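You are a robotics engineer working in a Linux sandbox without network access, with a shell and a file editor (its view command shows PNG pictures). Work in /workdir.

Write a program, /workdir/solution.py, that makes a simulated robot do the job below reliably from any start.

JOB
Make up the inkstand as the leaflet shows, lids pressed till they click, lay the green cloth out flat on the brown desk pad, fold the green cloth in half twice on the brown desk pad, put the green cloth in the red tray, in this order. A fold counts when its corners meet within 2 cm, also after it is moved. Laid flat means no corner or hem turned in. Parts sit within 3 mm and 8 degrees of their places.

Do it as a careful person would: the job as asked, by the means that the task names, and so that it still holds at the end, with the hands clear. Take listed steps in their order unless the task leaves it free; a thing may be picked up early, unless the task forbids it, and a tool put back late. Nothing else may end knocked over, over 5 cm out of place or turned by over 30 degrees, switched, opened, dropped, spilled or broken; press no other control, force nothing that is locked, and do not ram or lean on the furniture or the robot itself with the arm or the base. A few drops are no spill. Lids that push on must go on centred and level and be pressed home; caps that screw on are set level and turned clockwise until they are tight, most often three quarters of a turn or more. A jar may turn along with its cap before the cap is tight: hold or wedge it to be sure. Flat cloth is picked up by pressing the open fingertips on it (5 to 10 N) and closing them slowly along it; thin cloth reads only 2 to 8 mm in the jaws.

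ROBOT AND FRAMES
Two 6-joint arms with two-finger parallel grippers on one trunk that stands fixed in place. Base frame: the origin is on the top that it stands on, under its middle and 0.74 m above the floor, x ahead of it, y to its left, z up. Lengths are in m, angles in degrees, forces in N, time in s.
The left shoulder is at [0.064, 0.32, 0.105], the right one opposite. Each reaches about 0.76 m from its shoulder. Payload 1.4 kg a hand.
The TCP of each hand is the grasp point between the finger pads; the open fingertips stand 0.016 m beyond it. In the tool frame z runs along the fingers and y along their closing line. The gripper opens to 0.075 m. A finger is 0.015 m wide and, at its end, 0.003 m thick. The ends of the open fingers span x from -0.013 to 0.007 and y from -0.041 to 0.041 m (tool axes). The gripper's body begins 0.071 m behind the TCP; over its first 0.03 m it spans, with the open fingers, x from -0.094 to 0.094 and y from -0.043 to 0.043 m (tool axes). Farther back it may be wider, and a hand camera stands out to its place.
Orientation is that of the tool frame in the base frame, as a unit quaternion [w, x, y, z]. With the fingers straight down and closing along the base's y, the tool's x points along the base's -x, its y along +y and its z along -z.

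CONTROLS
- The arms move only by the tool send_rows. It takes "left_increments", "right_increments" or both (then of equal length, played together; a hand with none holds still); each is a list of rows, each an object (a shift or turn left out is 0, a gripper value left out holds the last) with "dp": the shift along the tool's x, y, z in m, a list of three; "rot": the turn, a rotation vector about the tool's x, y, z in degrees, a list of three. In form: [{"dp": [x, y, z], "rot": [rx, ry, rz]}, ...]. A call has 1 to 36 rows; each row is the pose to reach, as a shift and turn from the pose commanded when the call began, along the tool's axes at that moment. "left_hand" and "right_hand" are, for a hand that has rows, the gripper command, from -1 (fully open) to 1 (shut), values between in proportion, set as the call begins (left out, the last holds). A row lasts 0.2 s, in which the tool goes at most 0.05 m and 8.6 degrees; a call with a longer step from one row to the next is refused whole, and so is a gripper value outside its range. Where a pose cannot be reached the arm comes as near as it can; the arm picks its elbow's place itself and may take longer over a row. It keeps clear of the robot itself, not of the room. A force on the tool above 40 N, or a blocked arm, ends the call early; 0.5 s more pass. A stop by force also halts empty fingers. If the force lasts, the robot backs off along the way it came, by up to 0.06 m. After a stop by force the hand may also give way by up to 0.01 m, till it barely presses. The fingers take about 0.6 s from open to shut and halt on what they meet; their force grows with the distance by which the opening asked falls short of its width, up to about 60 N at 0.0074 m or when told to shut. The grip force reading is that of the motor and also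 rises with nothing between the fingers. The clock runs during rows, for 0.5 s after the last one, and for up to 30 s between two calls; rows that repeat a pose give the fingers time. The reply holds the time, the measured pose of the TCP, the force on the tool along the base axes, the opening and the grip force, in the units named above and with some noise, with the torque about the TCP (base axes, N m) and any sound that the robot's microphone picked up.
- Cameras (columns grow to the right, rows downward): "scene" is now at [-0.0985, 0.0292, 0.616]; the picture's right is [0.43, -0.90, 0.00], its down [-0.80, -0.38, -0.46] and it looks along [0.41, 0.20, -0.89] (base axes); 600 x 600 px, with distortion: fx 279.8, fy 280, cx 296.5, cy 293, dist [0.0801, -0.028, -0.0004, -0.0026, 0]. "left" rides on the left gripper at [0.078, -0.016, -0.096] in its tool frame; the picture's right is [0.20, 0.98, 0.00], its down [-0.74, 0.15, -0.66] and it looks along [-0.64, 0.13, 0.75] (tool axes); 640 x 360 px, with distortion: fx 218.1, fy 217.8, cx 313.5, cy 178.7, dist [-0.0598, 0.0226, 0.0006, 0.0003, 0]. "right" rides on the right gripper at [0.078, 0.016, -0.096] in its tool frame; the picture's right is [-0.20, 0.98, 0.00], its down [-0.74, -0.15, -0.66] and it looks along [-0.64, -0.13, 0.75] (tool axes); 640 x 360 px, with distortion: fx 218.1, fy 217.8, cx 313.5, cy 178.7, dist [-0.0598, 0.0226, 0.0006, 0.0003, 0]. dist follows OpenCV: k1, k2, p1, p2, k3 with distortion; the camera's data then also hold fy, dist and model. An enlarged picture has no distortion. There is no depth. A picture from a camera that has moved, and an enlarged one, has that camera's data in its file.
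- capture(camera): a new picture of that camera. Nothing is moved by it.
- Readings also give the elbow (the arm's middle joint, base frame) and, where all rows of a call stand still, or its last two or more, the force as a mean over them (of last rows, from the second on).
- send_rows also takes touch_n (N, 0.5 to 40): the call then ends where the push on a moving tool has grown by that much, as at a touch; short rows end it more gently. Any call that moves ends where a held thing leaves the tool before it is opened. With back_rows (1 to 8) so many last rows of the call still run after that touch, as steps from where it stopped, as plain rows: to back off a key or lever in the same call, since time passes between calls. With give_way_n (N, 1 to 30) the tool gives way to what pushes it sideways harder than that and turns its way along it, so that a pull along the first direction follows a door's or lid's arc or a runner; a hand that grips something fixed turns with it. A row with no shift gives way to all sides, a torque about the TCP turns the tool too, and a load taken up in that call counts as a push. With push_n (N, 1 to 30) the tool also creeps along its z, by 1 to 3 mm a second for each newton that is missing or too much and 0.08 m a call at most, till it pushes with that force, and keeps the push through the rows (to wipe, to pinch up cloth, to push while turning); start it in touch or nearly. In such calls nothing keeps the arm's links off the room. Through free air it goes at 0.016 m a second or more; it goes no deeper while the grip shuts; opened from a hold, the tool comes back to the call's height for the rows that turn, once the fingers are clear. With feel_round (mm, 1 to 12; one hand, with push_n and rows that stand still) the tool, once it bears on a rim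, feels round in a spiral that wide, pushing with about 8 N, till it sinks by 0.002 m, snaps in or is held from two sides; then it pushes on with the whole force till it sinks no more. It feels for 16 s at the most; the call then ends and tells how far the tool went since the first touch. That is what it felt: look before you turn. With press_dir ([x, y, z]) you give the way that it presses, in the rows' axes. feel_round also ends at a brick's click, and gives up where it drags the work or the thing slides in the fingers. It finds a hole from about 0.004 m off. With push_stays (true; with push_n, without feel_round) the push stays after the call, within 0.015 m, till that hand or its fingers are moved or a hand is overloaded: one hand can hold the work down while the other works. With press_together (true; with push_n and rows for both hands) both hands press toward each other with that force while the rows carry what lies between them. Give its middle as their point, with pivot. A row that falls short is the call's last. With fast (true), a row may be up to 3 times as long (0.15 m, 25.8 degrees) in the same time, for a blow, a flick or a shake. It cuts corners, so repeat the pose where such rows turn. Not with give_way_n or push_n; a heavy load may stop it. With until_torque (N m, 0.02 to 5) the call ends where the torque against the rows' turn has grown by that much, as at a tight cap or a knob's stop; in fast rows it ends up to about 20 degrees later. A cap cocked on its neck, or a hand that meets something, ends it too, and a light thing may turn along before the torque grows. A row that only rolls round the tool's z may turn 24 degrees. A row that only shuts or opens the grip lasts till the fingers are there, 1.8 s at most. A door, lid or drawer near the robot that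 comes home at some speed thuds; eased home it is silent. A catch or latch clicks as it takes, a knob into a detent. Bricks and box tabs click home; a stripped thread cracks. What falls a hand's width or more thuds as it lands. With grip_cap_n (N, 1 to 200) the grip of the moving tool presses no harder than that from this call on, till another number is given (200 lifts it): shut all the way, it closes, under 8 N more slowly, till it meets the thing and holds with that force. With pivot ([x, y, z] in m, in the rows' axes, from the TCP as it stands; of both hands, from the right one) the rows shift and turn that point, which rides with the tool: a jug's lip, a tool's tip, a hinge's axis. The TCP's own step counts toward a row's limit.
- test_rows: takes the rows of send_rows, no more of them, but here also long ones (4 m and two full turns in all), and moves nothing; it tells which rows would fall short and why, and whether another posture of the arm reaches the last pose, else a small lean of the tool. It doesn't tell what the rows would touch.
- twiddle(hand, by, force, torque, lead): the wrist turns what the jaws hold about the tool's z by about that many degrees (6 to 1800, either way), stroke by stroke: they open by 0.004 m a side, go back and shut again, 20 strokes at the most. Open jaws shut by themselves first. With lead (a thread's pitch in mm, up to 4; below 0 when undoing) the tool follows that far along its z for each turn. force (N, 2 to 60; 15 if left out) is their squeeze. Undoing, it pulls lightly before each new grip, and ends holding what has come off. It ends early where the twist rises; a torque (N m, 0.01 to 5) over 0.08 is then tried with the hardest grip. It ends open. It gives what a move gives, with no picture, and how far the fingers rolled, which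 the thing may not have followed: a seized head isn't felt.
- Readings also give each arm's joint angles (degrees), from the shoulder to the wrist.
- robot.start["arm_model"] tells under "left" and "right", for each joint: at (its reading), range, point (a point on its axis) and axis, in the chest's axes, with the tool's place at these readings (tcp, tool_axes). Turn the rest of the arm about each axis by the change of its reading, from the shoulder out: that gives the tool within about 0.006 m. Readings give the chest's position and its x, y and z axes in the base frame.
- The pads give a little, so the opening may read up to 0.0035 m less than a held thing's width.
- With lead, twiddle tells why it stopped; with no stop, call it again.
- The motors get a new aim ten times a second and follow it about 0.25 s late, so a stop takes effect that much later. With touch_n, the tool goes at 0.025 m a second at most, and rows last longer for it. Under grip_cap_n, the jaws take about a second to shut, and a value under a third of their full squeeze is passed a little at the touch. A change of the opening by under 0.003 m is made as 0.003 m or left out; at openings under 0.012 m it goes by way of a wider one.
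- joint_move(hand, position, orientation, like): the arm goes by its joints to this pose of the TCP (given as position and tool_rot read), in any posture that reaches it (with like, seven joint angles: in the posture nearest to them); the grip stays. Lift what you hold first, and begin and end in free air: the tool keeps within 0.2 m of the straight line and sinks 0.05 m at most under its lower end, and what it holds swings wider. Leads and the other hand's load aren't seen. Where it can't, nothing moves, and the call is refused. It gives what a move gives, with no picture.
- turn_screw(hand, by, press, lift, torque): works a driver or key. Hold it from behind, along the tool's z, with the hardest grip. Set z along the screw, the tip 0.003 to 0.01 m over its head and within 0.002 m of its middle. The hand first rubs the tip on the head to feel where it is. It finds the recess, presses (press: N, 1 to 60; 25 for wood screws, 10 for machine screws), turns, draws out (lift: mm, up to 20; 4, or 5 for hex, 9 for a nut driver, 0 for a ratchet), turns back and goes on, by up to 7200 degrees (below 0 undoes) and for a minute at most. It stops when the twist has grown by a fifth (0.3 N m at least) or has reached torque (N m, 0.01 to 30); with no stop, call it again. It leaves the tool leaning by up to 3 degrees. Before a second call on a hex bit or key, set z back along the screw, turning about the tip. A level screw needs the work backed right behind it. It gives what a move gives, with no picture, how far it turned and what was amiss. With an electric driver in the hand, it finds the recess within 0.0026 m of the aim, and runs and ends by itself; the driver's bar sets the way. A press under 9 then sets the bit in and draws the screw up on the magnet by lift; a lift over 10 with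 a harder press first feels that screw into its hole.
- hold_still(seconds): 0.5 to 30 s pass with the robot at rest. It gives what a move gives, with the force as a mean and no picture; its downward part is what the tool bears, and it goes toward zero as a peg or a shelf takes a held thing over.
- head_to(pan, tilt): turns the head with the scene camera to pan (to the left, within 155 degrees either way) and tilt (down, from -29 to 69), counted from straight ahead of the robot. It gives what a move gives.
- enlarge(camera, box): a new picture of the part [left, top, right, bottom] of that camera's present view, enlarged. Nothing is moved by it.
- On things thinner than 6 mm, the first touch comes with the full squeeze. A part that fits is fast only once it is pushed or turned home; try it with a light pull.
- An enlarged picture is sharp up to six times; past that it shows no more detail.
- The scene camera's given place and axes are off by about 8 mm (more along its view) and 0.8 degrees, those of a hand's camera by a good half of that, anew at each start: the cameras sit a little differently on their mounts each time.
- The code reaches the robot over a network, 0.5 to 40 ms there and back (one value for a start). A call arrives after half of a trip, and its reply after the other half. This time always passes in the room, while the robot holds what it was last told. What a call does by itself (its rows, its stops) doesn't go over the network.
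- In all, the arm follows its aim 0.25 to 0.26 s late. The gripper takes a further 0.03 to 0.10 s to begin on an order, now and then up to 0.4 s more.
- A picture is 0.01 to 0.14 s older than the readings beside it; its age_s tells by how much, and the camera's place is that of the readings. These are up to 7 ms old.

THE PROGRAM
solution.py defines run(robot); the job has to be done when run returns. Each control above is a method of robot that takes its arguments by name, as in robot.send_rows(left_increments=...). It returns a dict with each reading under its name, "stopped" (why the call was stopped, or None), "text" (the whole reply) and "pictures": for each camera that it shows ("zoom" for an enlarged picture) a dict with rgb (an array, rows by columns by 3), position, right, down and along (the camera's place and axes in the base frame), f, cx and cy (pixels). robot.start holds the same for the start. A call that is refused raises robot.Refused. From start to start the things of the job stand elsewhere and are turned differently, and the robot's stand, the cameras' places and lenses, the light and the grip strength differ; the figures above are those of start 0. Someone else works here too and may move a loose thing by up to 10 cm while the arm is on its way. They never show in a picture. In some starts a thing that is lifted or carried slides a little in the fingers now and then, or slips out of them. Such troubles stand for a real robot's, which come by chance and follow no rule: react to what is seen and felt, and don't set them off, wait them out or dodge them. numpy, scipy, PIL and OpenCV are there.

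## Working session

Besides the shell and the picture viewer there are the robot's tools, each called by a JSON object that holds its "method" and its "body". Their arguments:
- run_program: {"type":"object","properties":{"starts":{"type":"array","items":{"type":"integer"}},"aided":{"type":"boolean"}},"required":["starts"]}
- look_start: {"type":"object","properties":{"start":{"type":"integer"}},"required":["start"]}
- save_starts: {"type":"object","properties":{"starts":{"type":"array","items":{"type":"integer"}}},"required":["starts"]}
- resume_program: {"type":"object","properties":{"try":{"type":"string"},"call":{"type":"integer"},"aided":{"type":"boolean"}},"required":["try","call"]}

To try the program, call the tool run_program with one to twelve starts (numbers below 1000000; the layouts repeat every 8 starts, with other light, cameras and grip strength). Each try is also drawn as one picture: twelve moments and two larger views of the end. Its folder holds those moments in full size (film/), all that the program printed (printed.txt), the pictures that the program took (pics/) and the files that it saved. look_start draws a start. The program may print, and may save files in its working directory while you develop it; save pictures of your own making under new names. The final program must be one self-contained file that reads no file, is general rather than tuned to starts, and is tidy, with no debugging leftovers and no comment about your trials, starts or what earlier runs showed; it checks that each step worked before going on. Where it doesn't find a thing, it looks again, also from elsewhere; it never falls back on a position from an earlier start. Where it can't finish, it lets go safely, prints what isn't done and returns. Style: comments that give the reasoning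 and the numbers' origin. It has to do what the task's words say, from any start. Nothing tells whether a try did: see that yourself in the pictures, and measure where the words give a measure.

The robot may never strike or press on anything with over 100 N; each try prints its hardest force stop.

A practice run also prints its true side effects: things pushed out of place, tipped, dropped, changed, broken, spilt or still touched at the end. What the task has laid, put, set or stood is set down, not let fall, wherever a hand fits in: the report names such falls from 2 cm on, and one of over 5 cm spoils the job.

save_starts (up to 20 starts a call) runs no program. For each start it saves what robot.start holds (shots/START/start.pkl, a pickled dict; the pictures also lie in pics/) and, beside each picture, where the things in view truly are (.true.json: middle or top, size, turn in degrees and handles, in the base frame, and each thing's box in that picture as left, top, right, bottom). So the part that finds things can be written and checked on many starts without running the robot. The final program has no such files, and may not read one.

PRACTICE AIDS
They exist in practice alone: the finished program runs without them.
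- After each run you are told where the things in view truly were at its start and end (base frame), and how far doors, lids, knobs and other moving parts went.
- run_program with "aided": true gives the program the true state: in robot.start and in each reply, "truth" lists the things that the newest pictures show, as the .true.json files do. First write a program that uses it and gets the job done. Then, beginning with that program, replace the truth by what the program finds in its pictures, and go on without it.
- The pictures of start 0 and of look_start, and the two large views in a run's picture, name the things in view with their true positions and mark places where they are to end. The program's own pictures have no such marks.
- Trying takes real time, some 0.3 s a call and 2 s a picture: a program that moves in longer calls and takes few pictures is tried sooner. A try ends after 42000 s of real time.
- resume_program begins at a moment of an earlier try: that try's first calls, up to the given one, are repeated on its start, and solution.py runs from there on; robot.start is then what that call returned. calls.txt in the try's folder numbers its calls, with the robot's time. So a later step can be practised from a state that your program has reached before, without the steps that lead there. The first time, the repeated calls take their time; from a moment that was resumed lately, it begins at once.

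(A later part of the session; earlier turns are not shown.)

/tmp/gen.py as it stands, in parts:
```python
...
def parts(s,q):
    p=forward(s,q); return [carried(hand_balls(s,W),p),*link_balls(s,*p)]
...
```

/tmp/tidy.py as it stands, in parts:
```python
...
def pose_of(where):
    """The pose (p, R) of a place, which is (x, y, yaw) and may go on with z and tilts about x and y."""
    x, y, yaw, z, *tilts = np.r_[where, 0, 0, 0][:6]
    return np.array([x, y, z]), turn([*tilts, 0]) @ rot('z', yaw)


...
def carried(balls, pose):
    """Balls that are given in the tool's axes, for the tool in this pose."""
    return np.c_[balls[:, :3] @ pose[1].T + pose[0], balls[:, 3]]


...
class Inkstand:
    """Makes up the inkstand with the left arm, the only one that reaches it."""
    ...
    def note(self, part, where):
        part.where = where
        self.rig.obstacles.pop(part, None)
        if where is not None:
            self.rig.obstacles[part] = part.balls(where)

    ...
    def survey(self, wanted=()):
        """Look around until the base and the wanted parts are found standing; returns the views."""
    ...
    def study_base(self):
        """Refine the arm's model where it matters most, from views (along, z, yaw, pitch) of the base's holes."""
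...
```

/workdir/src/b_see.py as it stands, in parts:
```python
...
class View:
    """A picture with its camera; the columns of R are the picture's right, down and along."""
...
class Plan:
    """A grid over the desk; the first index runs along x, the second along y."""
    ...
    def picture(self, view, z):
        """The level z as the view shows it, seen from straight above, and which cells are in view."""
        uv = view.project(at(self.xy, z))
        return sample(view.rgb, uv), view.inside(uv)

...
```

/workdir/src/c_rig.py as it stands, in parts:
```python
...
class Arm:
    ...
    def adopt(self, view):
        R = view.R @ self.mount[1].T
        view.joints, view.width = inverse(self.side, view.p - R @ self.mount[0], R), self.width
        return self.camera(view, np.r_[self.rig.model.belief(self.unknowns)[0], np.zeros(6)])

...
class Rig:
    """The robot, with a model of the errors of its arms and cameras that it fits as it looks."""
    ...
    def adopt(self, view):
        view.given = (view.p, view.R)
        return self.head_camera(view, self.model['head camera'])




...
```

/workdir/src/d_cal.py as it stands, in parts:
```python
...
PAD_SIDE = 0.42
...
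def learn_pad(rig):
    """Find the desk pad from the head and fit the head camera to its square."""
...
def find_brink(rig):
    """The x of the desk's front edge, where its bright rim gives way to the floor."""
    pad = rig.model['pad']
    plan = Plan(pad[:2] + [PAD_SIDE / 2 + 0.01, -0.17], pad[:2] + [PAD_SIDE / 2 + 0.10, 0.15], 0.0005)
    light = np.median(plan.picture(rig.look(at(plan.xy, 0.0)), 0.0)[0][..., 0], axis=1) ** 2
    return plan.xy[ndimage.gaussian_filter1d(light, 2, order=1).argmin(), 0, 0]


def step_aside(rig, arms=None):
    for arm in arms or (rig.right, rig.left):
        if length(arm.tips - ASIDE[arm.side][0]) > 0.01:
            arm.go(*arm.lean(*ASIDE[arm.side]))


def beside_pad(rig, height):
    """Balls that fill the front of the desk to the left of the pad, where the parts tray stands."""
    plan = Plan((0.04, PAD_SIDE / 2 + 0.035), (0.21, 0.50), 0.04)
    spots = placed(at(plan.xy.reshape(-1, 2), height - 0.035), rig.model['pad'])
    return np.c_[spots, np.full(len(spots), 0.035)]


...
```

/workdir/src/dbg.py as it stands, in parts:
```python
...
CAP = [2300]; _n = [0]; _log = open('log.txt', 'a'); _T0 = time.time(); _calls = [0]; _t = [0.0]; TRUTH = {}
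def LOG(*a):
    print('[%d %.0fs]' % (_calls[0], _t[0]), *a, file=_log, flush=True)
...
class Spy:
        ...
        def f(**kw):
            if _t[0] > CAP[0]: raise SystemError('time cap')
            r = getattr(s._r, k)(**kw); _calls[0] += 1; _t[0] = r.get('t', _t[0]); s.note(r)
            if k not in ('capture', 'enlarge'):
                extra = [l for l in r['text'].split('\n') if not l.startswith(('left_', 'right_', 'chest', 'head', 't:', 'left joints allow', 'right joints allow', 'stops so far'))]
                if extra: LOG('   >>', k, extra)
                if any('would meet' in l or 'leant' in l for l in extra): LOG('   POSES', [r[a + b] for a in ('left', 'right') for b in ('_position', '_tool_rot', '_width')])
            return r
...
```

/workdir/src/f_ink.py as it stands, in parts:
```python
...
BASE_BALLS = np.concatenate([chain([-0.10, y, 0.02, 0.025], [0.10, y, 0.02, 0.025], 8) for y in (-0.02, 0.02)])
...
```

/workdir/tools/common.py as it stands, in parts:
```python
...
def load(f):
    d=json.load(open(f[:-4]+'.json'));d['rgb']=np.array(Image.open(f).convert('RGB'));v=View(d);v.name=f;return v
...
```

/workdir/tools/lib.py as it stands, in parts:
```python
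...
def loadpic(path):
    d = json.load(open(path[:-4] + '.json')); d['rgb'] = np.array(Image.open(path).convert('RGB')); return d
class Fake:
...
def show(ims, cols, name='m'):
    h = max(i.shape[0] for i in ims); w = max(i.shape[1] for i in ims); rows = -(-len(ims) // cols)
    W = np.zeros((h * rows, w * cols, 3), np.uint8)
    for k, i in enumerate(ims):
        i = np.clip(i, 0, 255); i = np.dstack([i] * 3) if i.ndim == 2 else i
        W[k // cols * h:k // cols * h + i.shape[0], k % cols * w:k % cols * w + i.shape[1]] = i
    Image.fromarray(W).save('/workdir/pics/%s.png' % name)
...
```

View /workdir/runs/116_start206/film.png

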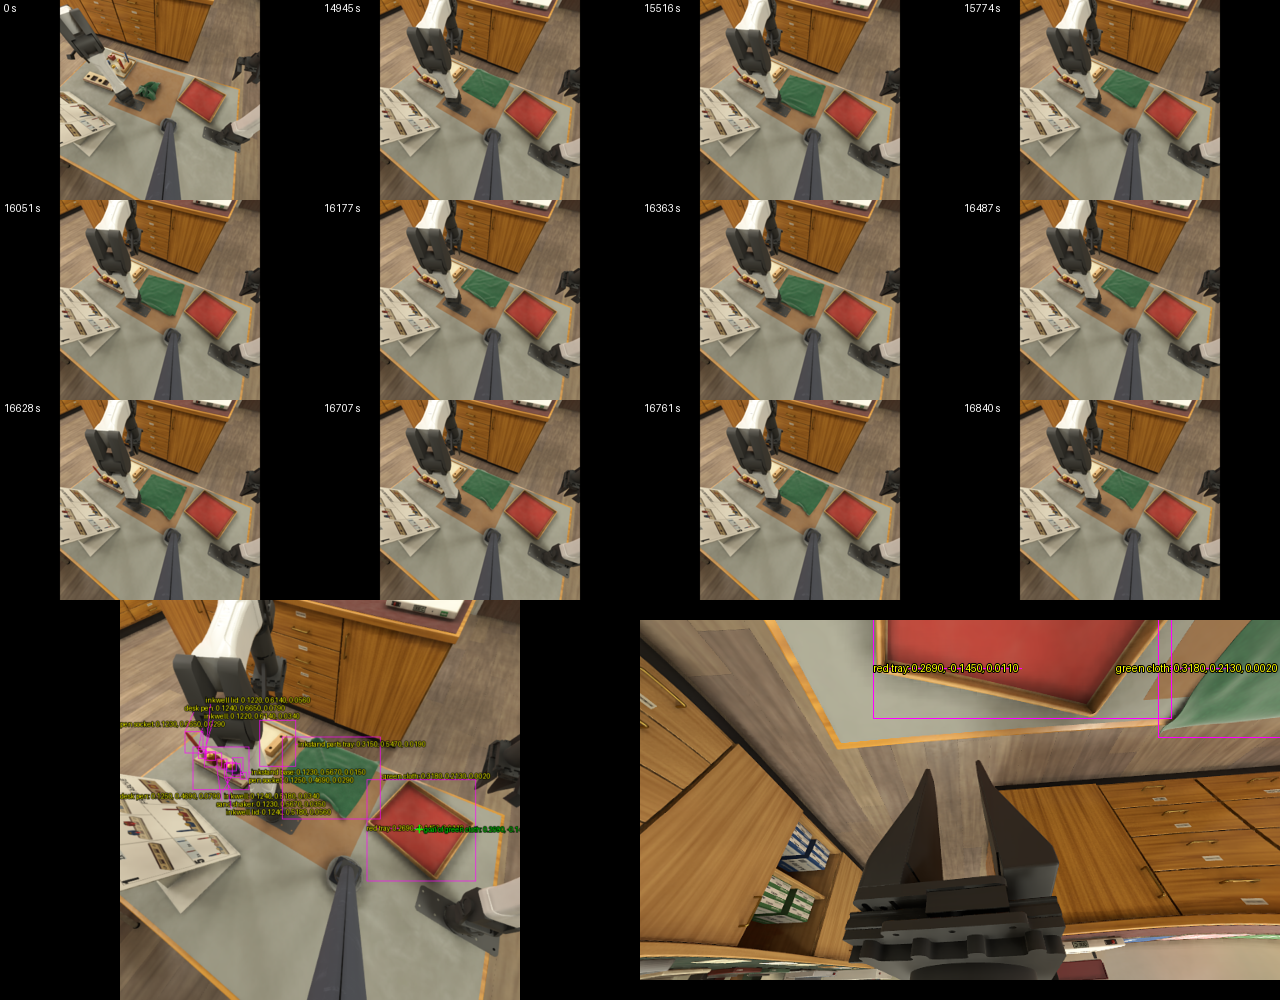

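```bash
cd /workdir && ls runs/116_start206 | head; cat src/dbg.py | head -120; cat src/exp_loop.txt; sed -n '/^def find_brink/,/^def /p' src/d_cal.py; for s in 202 204 206 207; do echo $s $(grep -c hold_still runs/116_start$s/calls.txt) $(grep hold_still runs/116_start$s/calls.txt | awk '{printf "%d ", $2}'); done
```

```text
calls.txt
film
film.png
pics
printed.txt
solution.py
# ---- development only
import time, pickle, os, sys
from PIL import Image
np.set_printoptions(precision=4, suppress=True, linewidth=220, legacy='1.25')
CAP = [2300]; _n = [0]; _log = open('log.txt', 'a'); _T0 = time.time(); _calls = [0]; _t = [0.0]; TRUTH = {}
def LOG(*a):
    print('[%d %.0fs]' % (_calls[0], _t[0]), *a, file=_log, flush=True)
def SAVE(name, im):
    _n[0] += 1
    Image.fromarray(np.clip(im, 0, 255).astype(np.uint8)).save('d%03d_%s.jpg' % (_n[0], name.split(' ')[0]), quality=88)
    return _n[0]
def DRAW(v, Es, sc=1):
    im = cv2.resize(np.clip(v.rgb if hasattr(v, 'rgb') else v, 0, 255).astype(np.uint8), None, fx=sc, fy=sc, interpolation=cv2.INTER_CUBIC)
    for E, col in zip(Es, [(0, 255, 0), (255, 0, 255), (0, 255, 255), (0, 0, 255)] * 9):
        for q in np.asarray(E).reshape(-1, 2):
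            cv2.circle(im, tuple(int(round(t)) for t in np.clip((q + 0.5) * sc - 0.5, -9, 9999)), 1, col, -1)
    return im
def DEBUG_FIT(name, fit):
    uv = fit.outline(fit.x)[:, 0]
    im = DRAW(fit.view, [uv[fit.found], uv[~fit.found]])
    im[cv2.Canny((fit.hidden * 255).astype(np.uint8), 50, 100) > 0] = (0, 0, 255)
    k = SAVE(name, im)
    LOG('fit', k, name, 'n', fit.count, 'share %.2f surprise %.1f rms %.2f' % (fit.share, fit.surprise, fit.misfit(fit.x).std() if fit.count else 0))
class Spy:
    def __init__(s, robot):
        s._r = robot; s.start = robot.start; s.Refused = robot.Refused; s.note(robot.start)
    def note(s, r):
        T = r.get('truth') or []
        if isinstance(T, dict): T = T.get('things', [])
        for n in set(t['name'] for t in T): TRUTH[n] = [t for t in T if t['name'] == n]
    def __getattr__(s, k):
        def f(**kw):
            if _t[0] > CAP[0]: raise SystemError('time cap')
            r = getattr(s._r, k)(**kw); _calls[0] += 1; _t[0] = r.get('t', _t[0]); s.note(r)
            if k not in ('capture', 'enlarge'):
                extra = [l for l in r['text'].split('\n') if not l.startswith(('left_', 'right_', 'chest', 'head', 't:', 'left joints allow', 'right joints allow', 'stops so far'))]
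                if extra: LOG('   >>', k, extra)
                if any('would meet' in l or 'leant' in l for l in extra): LOG('   POSES', [r[a + b] for a in ('left', 'right') for b in ('_position', '_tool_rot', '_width')])
            return r
        return f
def CLOTH(tag=''):
    for t in TRUTH.get('green cloth', []):
        LOG('CLOTH', tag, t.get('own_corners'), t.get('lies_open'), t.get('top_z'), {k: t[k] for k in t if k not in ('name', 'centre', 'corners', 'top_z', 'own_corners', 'lies_open', 'box')})
def MARK(rig, tag, **extra):
    m = rig.model
    pickle.dump(dict(model=(m.slots, m.x, m.prior, m.sd, m.cov), arms=[(a.aim, a.opening, a.mount, a.lens.__dict__) for a in (rig.left, rig.right)], head=rig.head.__dict__, start=rig.robot.start, calls=_calls[0], extra=extra, state=[{k: getattr(a, k) for k in ('yaw', 'tilt', 'inner') if hasattr(a, k)} for a in (rig.left, rig.right)], more={k: {n: b for n, b in v.items() if isinstance(n, str)} | {'%s %s' % (n.name, n.slot): b for n, b in v.items() if not isinstance(n, str) and 'ink' not in extra} if k == 'obstacles' else v for k, v in rig.__dict__.items() if k not in ('robot', 'model', 'left', 'right', 'head', 'arms')}), open('mark_%s.pkl' % tag, 'wb'))
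    LOG('MARK', tag)
def RESUME(robot, path, call=0):
    d = pickle.load(open(path, 'rb')); robot = Spy(robot); robot.start = d['start']; rig = Rig(robot); m = rig.model
    m.slots, m.x, m.prior, m.sd, m.cov = d['model']; rig.head.__dict__ = d['head']; _calls[0] = call or d['calls']
    r = robot.hold_still(seconds=0.5)
    for a, s in zip((rig.left, rig.right), d['arms']):
        a.aim, a.opening, a.mount, a.lens.__dict__ = s; a.take_readings(r)
    for a, s in zip((rig.left, rig.right), d.get('state', ())): a.__dict__.update(s)
    rig.__dict__.update(d.get('more', {}))
    return rig, d['extra']
PADBOX = at(np.array([[0, 0], [0.45, 0], [0.45, 0.42], [0.1, 0.42]]), 0.0)
def SHOT(rig, tag, z=0.0):
    v = rig.look(np.r_[PADBOX, at(np.array([[0.25, 0.15]]), z)]); SAVE(tag, v.rgb); CLOTH(tag); return v
def CORNERS():
    return np.array(TRUTH['green cloth'][0]['own_corners'])
def TEST(arm, poses):
    rows = [{'dp': (arm.aim[1].T @ (p - arm.aim[0])).tolist(), 'rot': turn_of(arm.aim[1].T @ R).tolist()} for p, R in map(arm.as_read, poses)]
    return arm.rig.robot._r.test_rows(**{arm.side + '_increments': rows})['text']
def PATCH(rig, tag, marks=(), z=0.002):
    P = Patch(rig, z); SHOWP(P, tag, marks); return P
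def SHOWP(P, tag, marks=()):
    im = CLOTH_PLAN.picture(P.view, 0.002)[0]
    pts = [CLOTH_PLAN.pixel(P.rim[::3]), CLOTH_PLAN.pixel(CORNERS()) if TRUTH else []]
    im = DRAW(im * (170 / np.percentile(im[..., 0], 70)), pts)
    for q in pts[1]: cv2.circle(im, tuple(int(t) for t in q), 4, (255, 0, 255), 1)
    for m in marks: cv2.circle(im, tuple(int(t) for t in CLOTH_PLAN.pixel(np.asarray(m))), 6, (0, 255, 255), 2)
    k = SAVE(tag, im[::-1, ::-1][30:480, 70:620]); CLOTH('%d %s area %.2f' % (k, tag, P.area / CLOTH_SIDE ** 2))
    pickle.dump((P.rim, P.view.__dict__, CORNERS() if TRUTH else None), open('patch%03d.pkl' % k, 'wb')) if 0 else None
HB = np.array([[0.38, 0.38, 0], [0.38, -0.05, 0.32], [0.38, 0.38, 0.32], [0.38, -0.05, 0.]])
def SEE(rig, tag, B=None):
    v = rig.look(HB if B is None else B); CLOTH(tag); SAVE(tag, DRAW(v, [[], v.project(CORNERS())] if TRUTH else [])[80:520]); return v
def NEAR(rig, tag, p, r=0.05):
    v = rig.look(np.asarray(p) + r * AROUND, 0); SAVE(tag, cv2.resize(v.rgb, (300, 300), interpolation=cv2.INTER_AREA) * 1.2); return v
def HAND(arm, tag):
    v = arm.look(TIPS + 0.04 * AROUND, 0); SAVE(tag, cv2.resize(v.rgb[:, 140:500], (300, 300), interpolation=cv2.INTER_AREA) * 1.2); return v
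def HANDS(rig):
    return np.vstack([cv2.resize(arm.look(TIPS + [0, arm.inner * arm.width / 2, -0.01] + 0.035 * AROUND, 0).rgb[:, 140:500], (300, 300), interpolation=cv2.INTER_AREA) * 1.2 for arm in rig.arms])
TURN = [float(os.environ.get('TURN', 35))]
def WHERE(e):
    import traceback; return [f.name for f in traceback.extract_tb(e.__traceback__)][1:]
TN = {'inkwell': 'inkwell', 'lid': 'inkwell lid', 'socket': 'pen socket', 'shaker': 'sand shaker', 'pen': 'desk pen'}
def ERR(part, where):
    c = placed([0, 0, part.height / 2], where); ts = TRUTH.get(TN[part.kind])
    if not ts: return ''
    t = min(ts, key=lambda t: length(t['centre'] - c))
    return 'err %s tilt %s' % (((c - t['centre']) * 1000).round(1), t.get('tilt')) + (' yaw %.1f' % wrap(where[2] - t['yaw'], 90) if part.kind == 'inkwell' else '')
def TRUE(part, seat=False):
    ts = TRUTH.get(TN[part.kind])
    if not ts: return ''
    if not seat: return [(t['centre'], t.get('tilt')) for t in ts]
    b = TRUTH['inkstand base'][0]
    cs = [placed([k * part.slot, 0, part.home + part.height / 2], [*b['centre'][:2], b['yaw']]) for k in (1, -1)]
    t, c = min(((t, cs[0]) for t in ts), key=lambda u: length(u[0]['centre'] - u[1]))
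    return 'off %s tilt %s' % (((t['centre'] - c) * 1000).round(), t.get('tilt'))
def SPREAD(tag):
    if not TRUTH: return
    c = CORNERS(); LOG('SPREAD', tag, '%.0f' % (1000 * cdist(c, c).max()), ((c - c.mean(0)) * 1000).round().astype(int).tolist(), c.mean(0).round(3), TRUTH['green cloth'][0].get('top_z'))
def run(robot):
    import traceback
    try: main(robot)
    except Exception as e: LOG('FAILED', repr(e), [(f.name, f.lineno) for f in traceback.extract_tb(e.__traceback__)][1:])
def START():
    return int(os.getcwd().split('start')[-1]) if 'start' in os.getcwd() else 0
def DUMP(tag, view, **more):
    vd = dict(view.__dict__); vd['rgb'] = view.rgb.astype(np.uint8)
    pickle.dump(dict(view=vd, **more), open('%s%03d.pkl' % (tag, _n[0]), 'wb'))
_stow = stow
def stow(rig):
    _stow(rig); LOG('DONE')
    if _t[0] < CAP[0] - 450: raise Trouble('once more')
def find_brink(rig):
    """The x of the desk's front edge, where its bright rim gives way to the floor."""
    pad = rig.model['pad']
    plan = Plan(pad[:2] + [PAD_SIDE / 2 + 0.01, -0.17], pad[:2] + [PAD_SIDE / 2 + 0.10, 0.15], 0.0005)
    light = np.median(plan.picture(rig.look(at(plan.xy, 0.0)), 0.0)[0][..., 0], axis=1) ** 2
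    return plan.xy[ndimage.gaussian_filter1d(light, 2, order=1).argmin(), 0, 0]


def step_aside(rig, arms=None):
202 4 1703 5919 7529 8774
204 6 941 1101 1353 1896 2009 2235
206 0
207 6 833 1760 2401 2768 3106 3262
```

View /workdir/runs/116_start202/film.png

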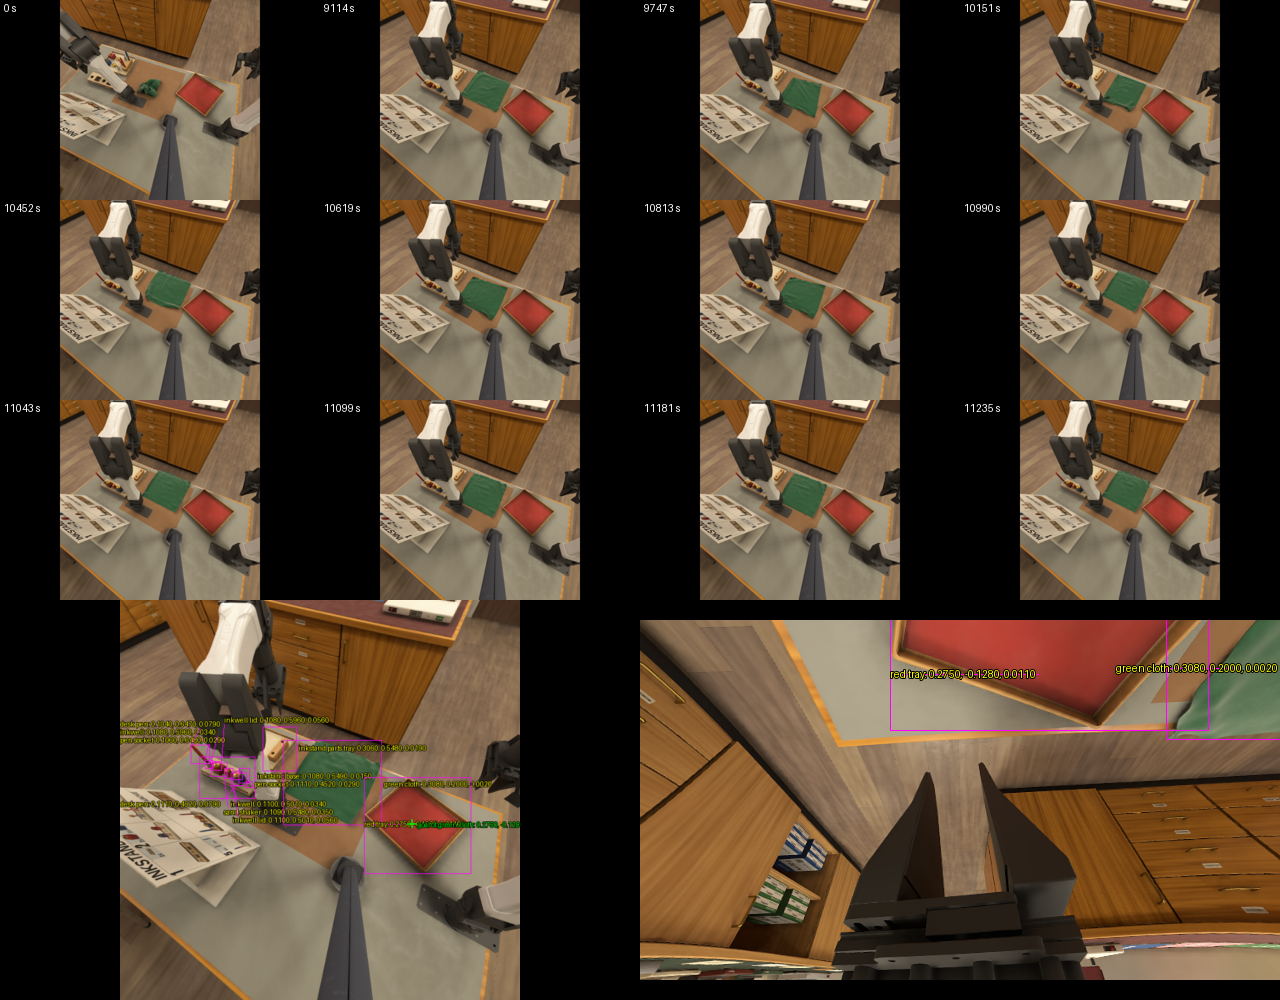

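```bash
cd /workdir && sed -n 1,198p src/d_cal.py; cat tools/lib.py; grep -h "pad \[" runs/107_*/log.txt | awk 'NF>6' | tail -24 | cut -c1-100; ls runs/116_start206/pics | grep png | sort -n | head -20 | tr '\n' ' '
```

```text
# ------------------------------------------------------------ calibration

DESK = Plan((-0.10, -0.42), (0.50, 0.82), 0.004)  # all of the desk that lies before the arms
GAZE = (30, 60)  # pan and tilt of the head that show it
PAD_SIDE = 0.42
PAD_OUTLINE = polygon(rectangle(0, 0, 0.0003, PAD_SIDE, PAD_SIDE), 70)
BROWN = np.array([1.0, -0.6, -0.4])  # the pad against the grey desk, in logarithms of red, green, blue


def find_fingertips(shown, gone, local):
    """Pixels of the two open fingertips: what is dark in one picture and not in the other."""
    a, b = (blur(view.rgb[..., 0], 0.8) ** 2 + 1 for view in (shown, gone))
    b *= np.median(a / b)
    dark = a < 0.35 * b
    if dark.sum() < 500:
        return None
    cover = cv2.resize((b - a) / np.maximum(b - np.median(a[dark]), 900), None, fx=3, fy=3, interpolation=cv2.INTER_CUBIC)
    labels, count = ndimage.label(ndimage.binary_opening(cover > 0.5, iterations=3))
    if count < 2:
        return None
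    tips = []
    for label in 1 + np.argsort(np.bincount(labels.ravel())[1:])[-2:]:
        rays = local.rays((np.argwhere(labels == label)[:, ::-1] + 0.5) / 3 - 0.5)
        points = local.p - rays * (local.p[0] / rays[:, :1])  # on the plane of the two fingers
        end = points[:, 2].max()
        tips.append([0.0, points[points[:, 2] > end - 0.0015, 1].mean(), end])
    tips = np.array(sorted(tips, key=lambda tip: tip[1]))
    plausible = abs(tips[0, 2] - tips[1, 2]) < 0.003 and 0.055 < tips[1, 1] - tips[0, 1] < 0.125
    return local.project(tips) if plausible else None


def learn_fingertips(arm):
    """Tie the hand's camera to its fingers. The hand must be open over a bright, plain ground."""
    around = np.array([[x, y, z] for x in (-0.004, 0.016) for y in (-0.052, 0.052) for z in (0.0, 0.03)])
    arm.grip(FULL_OPENING)
    shown = arm.look(around)
    arm.grip(0.004)
    gone = arm.look(around)
    arm.grip(FULL_OPENING)
    pixels = find_fingertips(shown, gone, arm.from_tool(shown))
    if pixels is None:
        return False
    # Where a finger's outline ends, measured against cameras calibrated by turning the wrist.
    tips = np.array([[0.0056, s * (shown.width / 2 + 0.00155), TIP] for s in (-1, 1)])
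    arm.rig.model.observe(arm.unknowns[1:], lambda x: (arm.from_tool(shown, x).project(tips) - pixels).ravel() / 0.5)
    return True


def pad_alone(view, where, hidden):
    """A copy of a view with only the pad left on bare desk, and the mask of what hides its edge.

    The wooden rims of desk and trays have the pad's tint, only stronger, and would catch the outline.
    """
    hue = hues(view)
    inner = view.project(placed(at(Plan((-0.2, -0.2), (0.2, 0.2), 0.005).xy, 0.0), where))
    inner = inner[view.inside(inner) & (sample(hidden, inner) == 0)]
    if len(inner) < 100:
        return view, np.ones_like(hidden)
    pad = opened((length(hue - commonest(sample(hue, inner), 0.04)) < 0.08) & (hidden == 0), 2.5)
    labels = ndimage.label(pad)[0]
    pad &= np.isin(labels, labels[opened(pad, 6)])
    ring = grown(pad, 8) & ~grown(pad, 3) & (view.rgb[..., 1] > np.median(view.rgb[pad, 1]))
    desk = length(hue - commonest(hue[ring], 0.04)) < 0.12
    on_edge = opened(~pad & ~desk, 2.5) & grown(pad, 3)
    alone = copy.copy(view)
    alone.rgb = np.where(grown(pad, 5)[..., None], view.rgb, np.median(view.rgb[ring & desk], 0))
    return alone, np.maximum(hidden, grown(on_edge, 4))


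def learn_from(arm, poses, name, outline, tint, strong, share):
    """Fit the arm's errors to its views, from these poses, of a thing of known shape; returns how many served.

    A view serves if this share of the outline is found in it. The clearest is taken in first, which leaves
    the doubtful ones less play to settle on a wrong edge.
    """
    model, sights, used = arm.rig.model, [], 0
    for pose in poses:
        if arm.ease(pose) > 0.2:
            arm.go(*pose)
            view, play = arm.look(), 'play %d' % len(model.slots)
            model.add(play, 0.0, PLAY_SD)
            hidden = np.maximum(arm.fingers_in(view), behind(view, np.r_[FOOT_PLATE, POLE], 0.015))
            if name == 'pad':
                view, hidden = pad_alone(view, model[name], hidden)
            sights.append((arm.unknowns + [play, name], view, hidden))

    def fitted(names, view, hidden):
        return EdgeFit(view, lambda x: arm.camera(view, x).project(placed(outline, x[27:])),
                       *model.belief(names), tint, hidden, strong)

    for sight in sorted(sights, key=lambda sight: -fitted(*sight).clarity):
        fit = fitted(*sight)
        DEBUG_FIT('learn ' + name, fit)
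        if fit.count >= 40 and fit.share > share and fit.surprise < 10 * fit.share:
            model.observe(sight[0], lambda x, fit=fit: fit.misfit(x) / 0.5)
            used += 1
    return used


def learn_pad(rig):
    """Find the desk pad from the head and fit the head camera to its square."""
    where, score = locate(rig.look(), PAD_OUTLINE, 0.0, BROWN, 0.15, DESK, np.arange(-45, 45, 1.5))
    if score < 0.25:
        return False
    view = rig.look(placed(rectangle(0, 0, 0, PAD_SIDE, PAD_SIDE), where), 12)
    sd = [0.015, 0.015, 2.0]
    shown, hidden = pad_alone(view, where, np.zeros(view.rgb.shape[:2], np.float32))
    fit = EdgeFit(shown, lambda x: rig.head_camera(view, x).project(placed(PAD_OUTLINE, x[9:])),
                  np.r_[np.zeros(9), where], np.diag(np.r_[HEAD_CAMERA_SD, sd] ** 2), BROWN, hidden, 0.15)
    DEBUG_FIT('pad %.2f' % score, fit)
    if fit.share < 0.5:
        return False
    rig.model.add('pad', fit.x[9:], sd)
    rig.model.observe(['head camera', 'pad'], lambda x: fit.misfit(x) / 0.5)
    return True


TRAY_OUTLINE = polygon(rectangle(0, 0, 0, 0.218, 0.218), 40)  # as much of its red floor as the rim leaves in view
TRAY_RIM = np.c_[polygon(rectangle(0, 0, 0.012, 0.233, 0.233), 18)[:, 0], np.full(72, 0.010)]
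# Poses (x, y from the pad's middle, z, yaw, pitch, roll) that show a hand the pad's edges with all joints turned.
PAD_VIEWS = {'left': [(0.13, 0.06, 0.13, -85, 0, 0), (-0.02, -0.11, 0.15, -100, 10, 0), (0.11, -0.09, 0.14, -45, 5, 0),
                      (0.16, 0.04, 0.09, 0, 0, -45), (0.11, 0.09, 0.16, 30, 0, 0)],
             'right': [(0.13, -0.18, 0.12, 85, 15, 0), (0.0, -0.25, 0.15, 120, 5, 0), (0.13, -0.26, 0.10, 140, 0, -15),
                       (0.12, -0.15, 0.22, 60, 30, 0), (0.14, -0.05, 0.12, 60, 30, 0), (0.15, -0.13, 0.09, 0, 0, 45),
                       (0.08, -0.17, 0.14, 10, 5, 15)]}
ASIDE = {'left': ([0.31, 0.44, 0.20], 25.0), 'right': ([0.36, -0.25, 0.16], 10.0)}  # out of the head's sight of the pad


def find_tray(rig):
    """The place of the red tray, whose rim the hands keep clear of from then on."""
    for pan in (None, 0, -30):
        if pan is not None:
            rig.turn_head(pan, GAZE[1])
        where, score = locate(rig.look(), TRAY_OUTLINE, 0.013, np.array([0.6, -1.0, 0.4]), 0.3, DESK, np.arange(-45, 45, 2.0))
        LOG('tray', where, score, TRUTH.get('red tray', [{}])[0].get('centre'))
        if score > 0.3:
            break
    else:
        raise Trouble('the red tray is not to be found')
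    if pan is not None:
        rig.turn_head(*GAZE)
    rig.obstacles['tray'] = carried(TRAY_RIM, pose_of(where))
    return where


def find_brink(rig):
    """The x of the desk's front edge, where its bright rim gives way to the floor."""
    pad = rig.model['pad']
    plan = Plan(pad[:2] + [PAD_SIDE / 2 + 0.01, -0.17], pad[:2] + [PAD_SIDE / 2 + 0.10, 0.15], 0.0005)
    light = np.median(plan.picture(rig.look(at(plan.xy, 0.0)), 0.0)[0][..., 0], axis=1) ** 2
    return plan.xy[ndimage.gaussian_filter1d(light, 2, order=1).argmin(), 0, 0]


def step_aside(rig, arms=None):
    for arm in arms or (rig.right, rig.left):
        if length(arm.tips - ASIDE[arm.side][0]) > 0.01:
            arm.go(*arm.lean(*ASIDE[arm.side]))


def beside_pad(rig, height):
    """Balls that fill the front of the desk to the left of the pad, where the parts tray stands."""
    plan = Plan((0.04, PAD_SIDE / 2 + 0.035), (0.21, 0.50), 0.04)
    spots = placed(at(plan.xy.reshape(-1, 2), height - 0.035), rig.model['pad'])
    return np.c_[spots, np.full(len(spots), 0.035)]


def calibrate_arm(arm, heap):
    """Show the hand its fingertips over bare spots of the pad, and then the pad from many sides."""
    pad = arm.rig.model['pad']
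    spots = [placed([x, -MIRROR[arm.side] * y, 0.035], pad) for y in (0.11, 0.15, 0.05) for x in (0.14, 0.07, 0.0)]
    for spot in sorted(spots, key=lambda spot: -min(length(heap.rim - spot[:2]).min(), 0.08))[:3]:
        arm.go(*arm.lean(spot, arm.outward(spot)))
        if learn_fingertips(arm):
            break
        LOG('no fingertips')
    else:
        raise Trouble('the %s camera does not see its fingers' % arm.side)
    poses = [(placed([x, y, z], pad), down(*angles)) for x, y, z, *angles in PAD_VIEWS[arm.side]]
    used = learn_from(arm, poses, 'pad', PAD_OUTLINE, BROWN, 0.15, 0.45)
    step_aside(arm.rig, [arm])
    if used < 3:
        raise Trouble('the %s camera does not see the pad' % arm.side)


def calibrate(rig):
    """The readings are off by up to 2 cm and 6 degrees; the pad's square serves to find out by how much."""
    for pan in (0, 15, -15):
        rig.turn_head(GAZE[0] + pan, GAZE[1])
        if learn_pad(rig):
            break
    else:
        raise Trouble('the desk pad is not to be found')
    rig.obstacles['parts tray'] = beside_pad(rig, 0.135)  # as high as a pen stands
    rig.left.move(*rig.left.raised(rig.left.goal, max(0, 0.19 - rig.left.tips[2])))
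    step_aside(rig)
    find_tray(rig)
    heap = Patch(rig)
    rig.obstacles['heap'] = np.array([[*heap.middle, 0.0, 0.09]])
import glob, os, pickle, json, sys
os.makedirs('/tmp/w', exist_ok=True); os.chdir('/tmp/w')
for f in sorted(glob.glob('/workdir/src/[a-y]_*.py')) + ['/workdir/src/dbg.py']:
    exec(compile(open(f).read(), f, 'exec'))
def loadpic(path):
    d = json.load(open(path[:-4] + '.json')); d['rgb'] = np.array(Image.open(path).convert('RGB')); return d
class Fake:
    Refused = Exception
    def __init__(s, start): s.start = start
def offline(mark):
    d = pickle.load(open('/workdir/runs/' + mark, 'rb')); rig = Rig(Fake(d['start'])); m = rig.model
    m.slots, m.x, m.prior, m.sd, m.cov = d['model']; rig.head.__dict__ = d['head']
    for a, s in zip((rig.left, rig.right), d['arms']):
        a.aim, a.opening, a.mount, a.lens.__dict__ = s; a.read = a.aim
    return rig, d['extra']
def show(ims, cols, name='m'):
    h = max(i.shape[0] for i in ims); w = max(i.shape[1] for i in ims); rows = -(-len(ims) // cols)
    W = np.zeros((h * rows, w * cols, 3), np.uint8)
    for k, i in enumerate(ims):
        i = np.clip(i, 0, 255); i = np.dstack([i] * 3) if i.ndim == 2 else i
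        W[k // cols * h:k // cols * h + i.shape[0], k % cols * w:k % cols * w + i.shape[1]] = i
    Image.fromarray(W).save('/workdir/pics/%s.png' % name)
def replayed(run, mark, back=0):
    """rig + Patch from the last head zoom taken before the mark"""
    rig, _ = offline('%s/mark_%s.pkl' % (run, mark)); d = pickle.load(open('/workdir/runs/%s/mark_%s.pkl' % (run, mark), 'rb')); rig.__dict__.update(d['more'])
    return rig, d
def patch_from(rig, path, z=0.002):
    rig.look = lambda *a: rig.adopt(View(loadpic(path)))
    return Patch(rig, z)
def patch_jpg(f):
    im = np.zeros(CLOTH_PLAN.xy.shape[:2] + (3,), np.float32); im[...] = (170, 120, 80)
    im[::-1, ::-1][30:480, 70:620] = np.array(Image.open(f))
    marks = grown((im[..., 2] > im[..., 1] + 15) | (im[..., 1] > 175), 2)
    rgb = cv2.inpaint(im.astype(np.uint8), marks.astype(np.uint8), 2, cv2.INPAINT_TELEA).astype(np.float32)
    m = ndimage.binary_opening(rgb[..., 1] > 1.03 * rgb[..., 0] + 2, iterations=1); m = ndimage.binary_fill_holes(ndimage.binary_closing(largest(m, m), iterations=2))
    P = Patch.__new__(Patch); P.trace(m, rgb[..., 1]); P.rgb = rgb; return P
class Ghost:
    """kinematic stand-in for the robot"""
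    Refused = Exception
    def __init__(s, rig): s.rig, s.start, s.t, s.least = rig, rig.robot.start, 0, 9; s.pose = {a.side: a.aim for a in rig.arms}
    def reply(s):
        r = dict(text='', stopped=None)
        for k, (p, R) in s.pose.items():
            r[k + '_position'], r[k + '_tool_rot'], r[k + '_width'], r[k + '_ft_force'], r[k + '_finger_force'] = p, np.roll(Rotation.from_matrix(R).as_quat(), 1), 0.002, [0, 0, 0], 5
        return r
    def hold_still(s, **k): return s.reply()
    def send_rows(s, **kw):
        start = dict(s.pose); n = max(len(kw.get(k + '_increments', [])) for k in start); s.t += 0.5 + 0.2 * n
        for i in range(n):
            for k, (p, R) in start.items():
                if k + '_increments' in kw: r = kw[k + '_increments'][i]; s.pose[k] = (p + R @ r['dp'], R @ turn(r['rot']))
            P = [Posture(a, a.truly(s.pose[a.side])) for a in s.rig.arms]
            v = np.r_[P[0].room, P[1].room, P[0].apart(P[1])]
            if v.min() < s.least:
                import traceback; s.least = v.min(); s.where = ([x.name for x in traceback.extract_stack()][2:-2], i, n, int(v.argmin()))
        return s.reply()
def ghostly(run):
    global SHOWP, SEE, HANDS, SAVE
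    rig, d = replayed(run, 'cal'); rig.robot = Ghost(rig); rig.look = lambda *a: None
    SHOWP = SEE = SAVE = lambda *a: None; HANDS = lambda rig: np.zeros((2, 2))
    return rig
[48 68s] pad [ 0.2008  0.2144 -0.3829]
[223 358s] pad [ 0.2004  0.2151 -0.3964] 0.44688913219118964
[48 67s] pad [ 0.205   0.2174 -0.2517]
[221 348s] pad [ 0.2051  0.2179 -0.2936] 0.45107354515456466
[48 68s] pad [ 0.2052  0.2124 -0.3706]
[221 350s] pad [ 0.2049  0.2138 -0.4053] 0.4509290844208005
[224 356s] pad [0.206  0.2149 0.0208] 0.4525102357268188
[48 67s] pad [0.1934 0.2159 0.833 ]
[220 353s] pad [0.193  0.214  0.8117] 0.43950260177194406
[48 66s] pad [ 0.2059  0.2142 -0.2138]
[231 362s] pad [ 0.2049  0.2146 -0.186 ] 0.4514402001114646
[48 67s] pad [ 0.2047  0.2171 -0.0758]
[222 347s] pad [ 0.2045  0.2186 -0.0998] 0.4510420379818952
[48 67s] pad [ 0.1976  0.217  -0.2372]
[227 362s] pad [ 0.1974  0.2164 -0.2478] 0.44385997358104706
[251 406s] pad [ 0.2109  0.2187 -0.3155] 0.4573863742062813
[48 67s] pad [ 0.202   0.2149 -0.1619]
[222 352s] pad [ 0.2018  0.2165 -0.1773] 0.4483050221244671
[48 67s] pad [ 0.2064  0.2124 -0.5137]
[233 379s] pad [ 0.2051  0.2146 -0.4805] 0.4516108148102326
[223 353s] pad [0.2045 0.2127 0.0288] 0.4509980152467801
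000_left.png 000_right.png 000_scene.png 002_scene.png 003_scene.png 004_zoom.png 009_scene.png 010_scene.png 011_zoom.png 015_zoom.png 017_zoom.png 022_zoom.png 024_zoom.png 028_right.png 030_right.png 032_right.png 035_right.png 037_right.png 040_right.png 042_right.png 
```

```bash
cd /workdir && cat > /tmp/br.py <<'EOF'
exec(open('/workdir/tools/lib.py').read())
ims=[]
mark=glob.glob('/workdir/runs/11[2-5]_*/mark_cal.pkl')[0]
st=pickle.load(open(mark,'rb'))['start']
for run in sorted(glob.glob('/workdir/runs/116_*')):
    if run.endswith('205'): continue
    rig=Rig(Fake(st)); q=[run+'/pics/003_scene.png',run+'/pics/004_zoom.png']
    zs=sorted(glob.glob(run+'/pics/*_zoom.png'),key=lambda f:int(f.split('/')[-1].split('_')[0]))
    z=[f for f in zs if int(f.split('/')[-1].split('_')[0])>150 and Image.open(f).size==(600,600)][0]; q.append(z)
    rig.look=lambda *a: rig.adopt(View(loadpic(q.pop(0))))
    learn_pad(rig); pad=rig.model['pad']; b=find_brink(rig)
    plan = Plan(pad[:2] + [PAD_SIDE / 2 + 0.01, -0.17], pad[:2] + [PAD_SIDE / 2 + 0.10, 0.15], 0.0005)
    im=plan.picture(rig.adopt(View(loadpic(z))),0.0)[0]; ims.append(im[::-1])
    print(run[-3:],z[-12:],pad,'%.4f %.4f'%(b,b-pad[0]))
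show(ims,2)
EOF
python3 /tmp/br.py
```

```text
Traceback (most recent call last):
  File "/tmp/br.py", line 3, in <module>
    mark=glob.glob('/workdir/runs/11[2-5]_*/mark_cal.pkl')[0]
         ~~~~~~~~~~~~~~~~~~~~~~~~~~~~~~~~~~~~~~~~~~~~~~~~~^^^
IndexError: list index out of range
```

```bash
cd /workdir && sed -i "s#11\[2-5\]_\*/mark_cal.pkl#11[2-5]_*/mark_*.pkl#" /tmp/br.py && python3 /tmp/br.py
```

```text
200 260_zoom.png [ 0.2029  0.2267 -0.0025] 0.4494 0.2465
201 264_zoom.png [0.1948 0.2143 0.2101] 0.4413 0.2465
202 287_zoom.png [0.1932 0.2189 0.8131] 0.4397 0.2465
203 277_zoom.png [ 0.2106  0.2129 -0.2095] 0.4571 0.2465
204 285_zoom.png [ 0.2023  0.2144 -0.156 ] 0.4488 0.2465
206 270_zoom.png [0.1984 0.2215 0.1839] 0.4449 0.2465
207 276_zoom.png [0.2012 0.2168 0.0343] 0.4477 0.2465
208 284_zoom.png [0.207  0.2143 0.6915] 0.4535 0.2465
209 269_zoom.png [0.1818 0.2124 0.8781] 0.4283 0.2465
210 282_zoom.png [ 0.2034  0.2189 -0.7389] 0.4499 0.2465
211 281_zoom.png [0.2045 0.2192 0.163 ] 0.4510 0.2465
```

```bash
cd /workdir && cat tools/b.sh; cat > src/exp_cloth.txt <<'EOF'
CAP[0] = 560
def make_up(self):
    self.survey(self.parts)
    del self.rig.obstacles['parts tray']
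    self.study_base()
    for part in self.parts: self.note(part, None)
    self.rig.obstacles.pop('heap', None)
    self.rig.obstacles['parts tray'] = beside_pad(self.rig, 0.04)
    self.rig.obstacles['base'] = carried(BASE_BALLS, pose_of(self.base))
    for part in self.parts[-2:]: self.note(part, part.stood)
    step_aside(self.rig)
Inkstand.make_up = make_up
_HANDS = HANDS
def HANDS(rig):
    LOG('   hands', *[np.r_[(a.read[0] - a.aim[0]) * 1000, a.force].round(1) for a in rig.arms])
    return _HANDS(rig)
EOF
tools/b.sh exp_cloth.txt
```

```text
#!/bin/bash
cd /workdir/src; cat [a-y]_*.py dbg.py ${1:-exp.py} > ../solution.py; python3 -m py_compile ../solution.py
```

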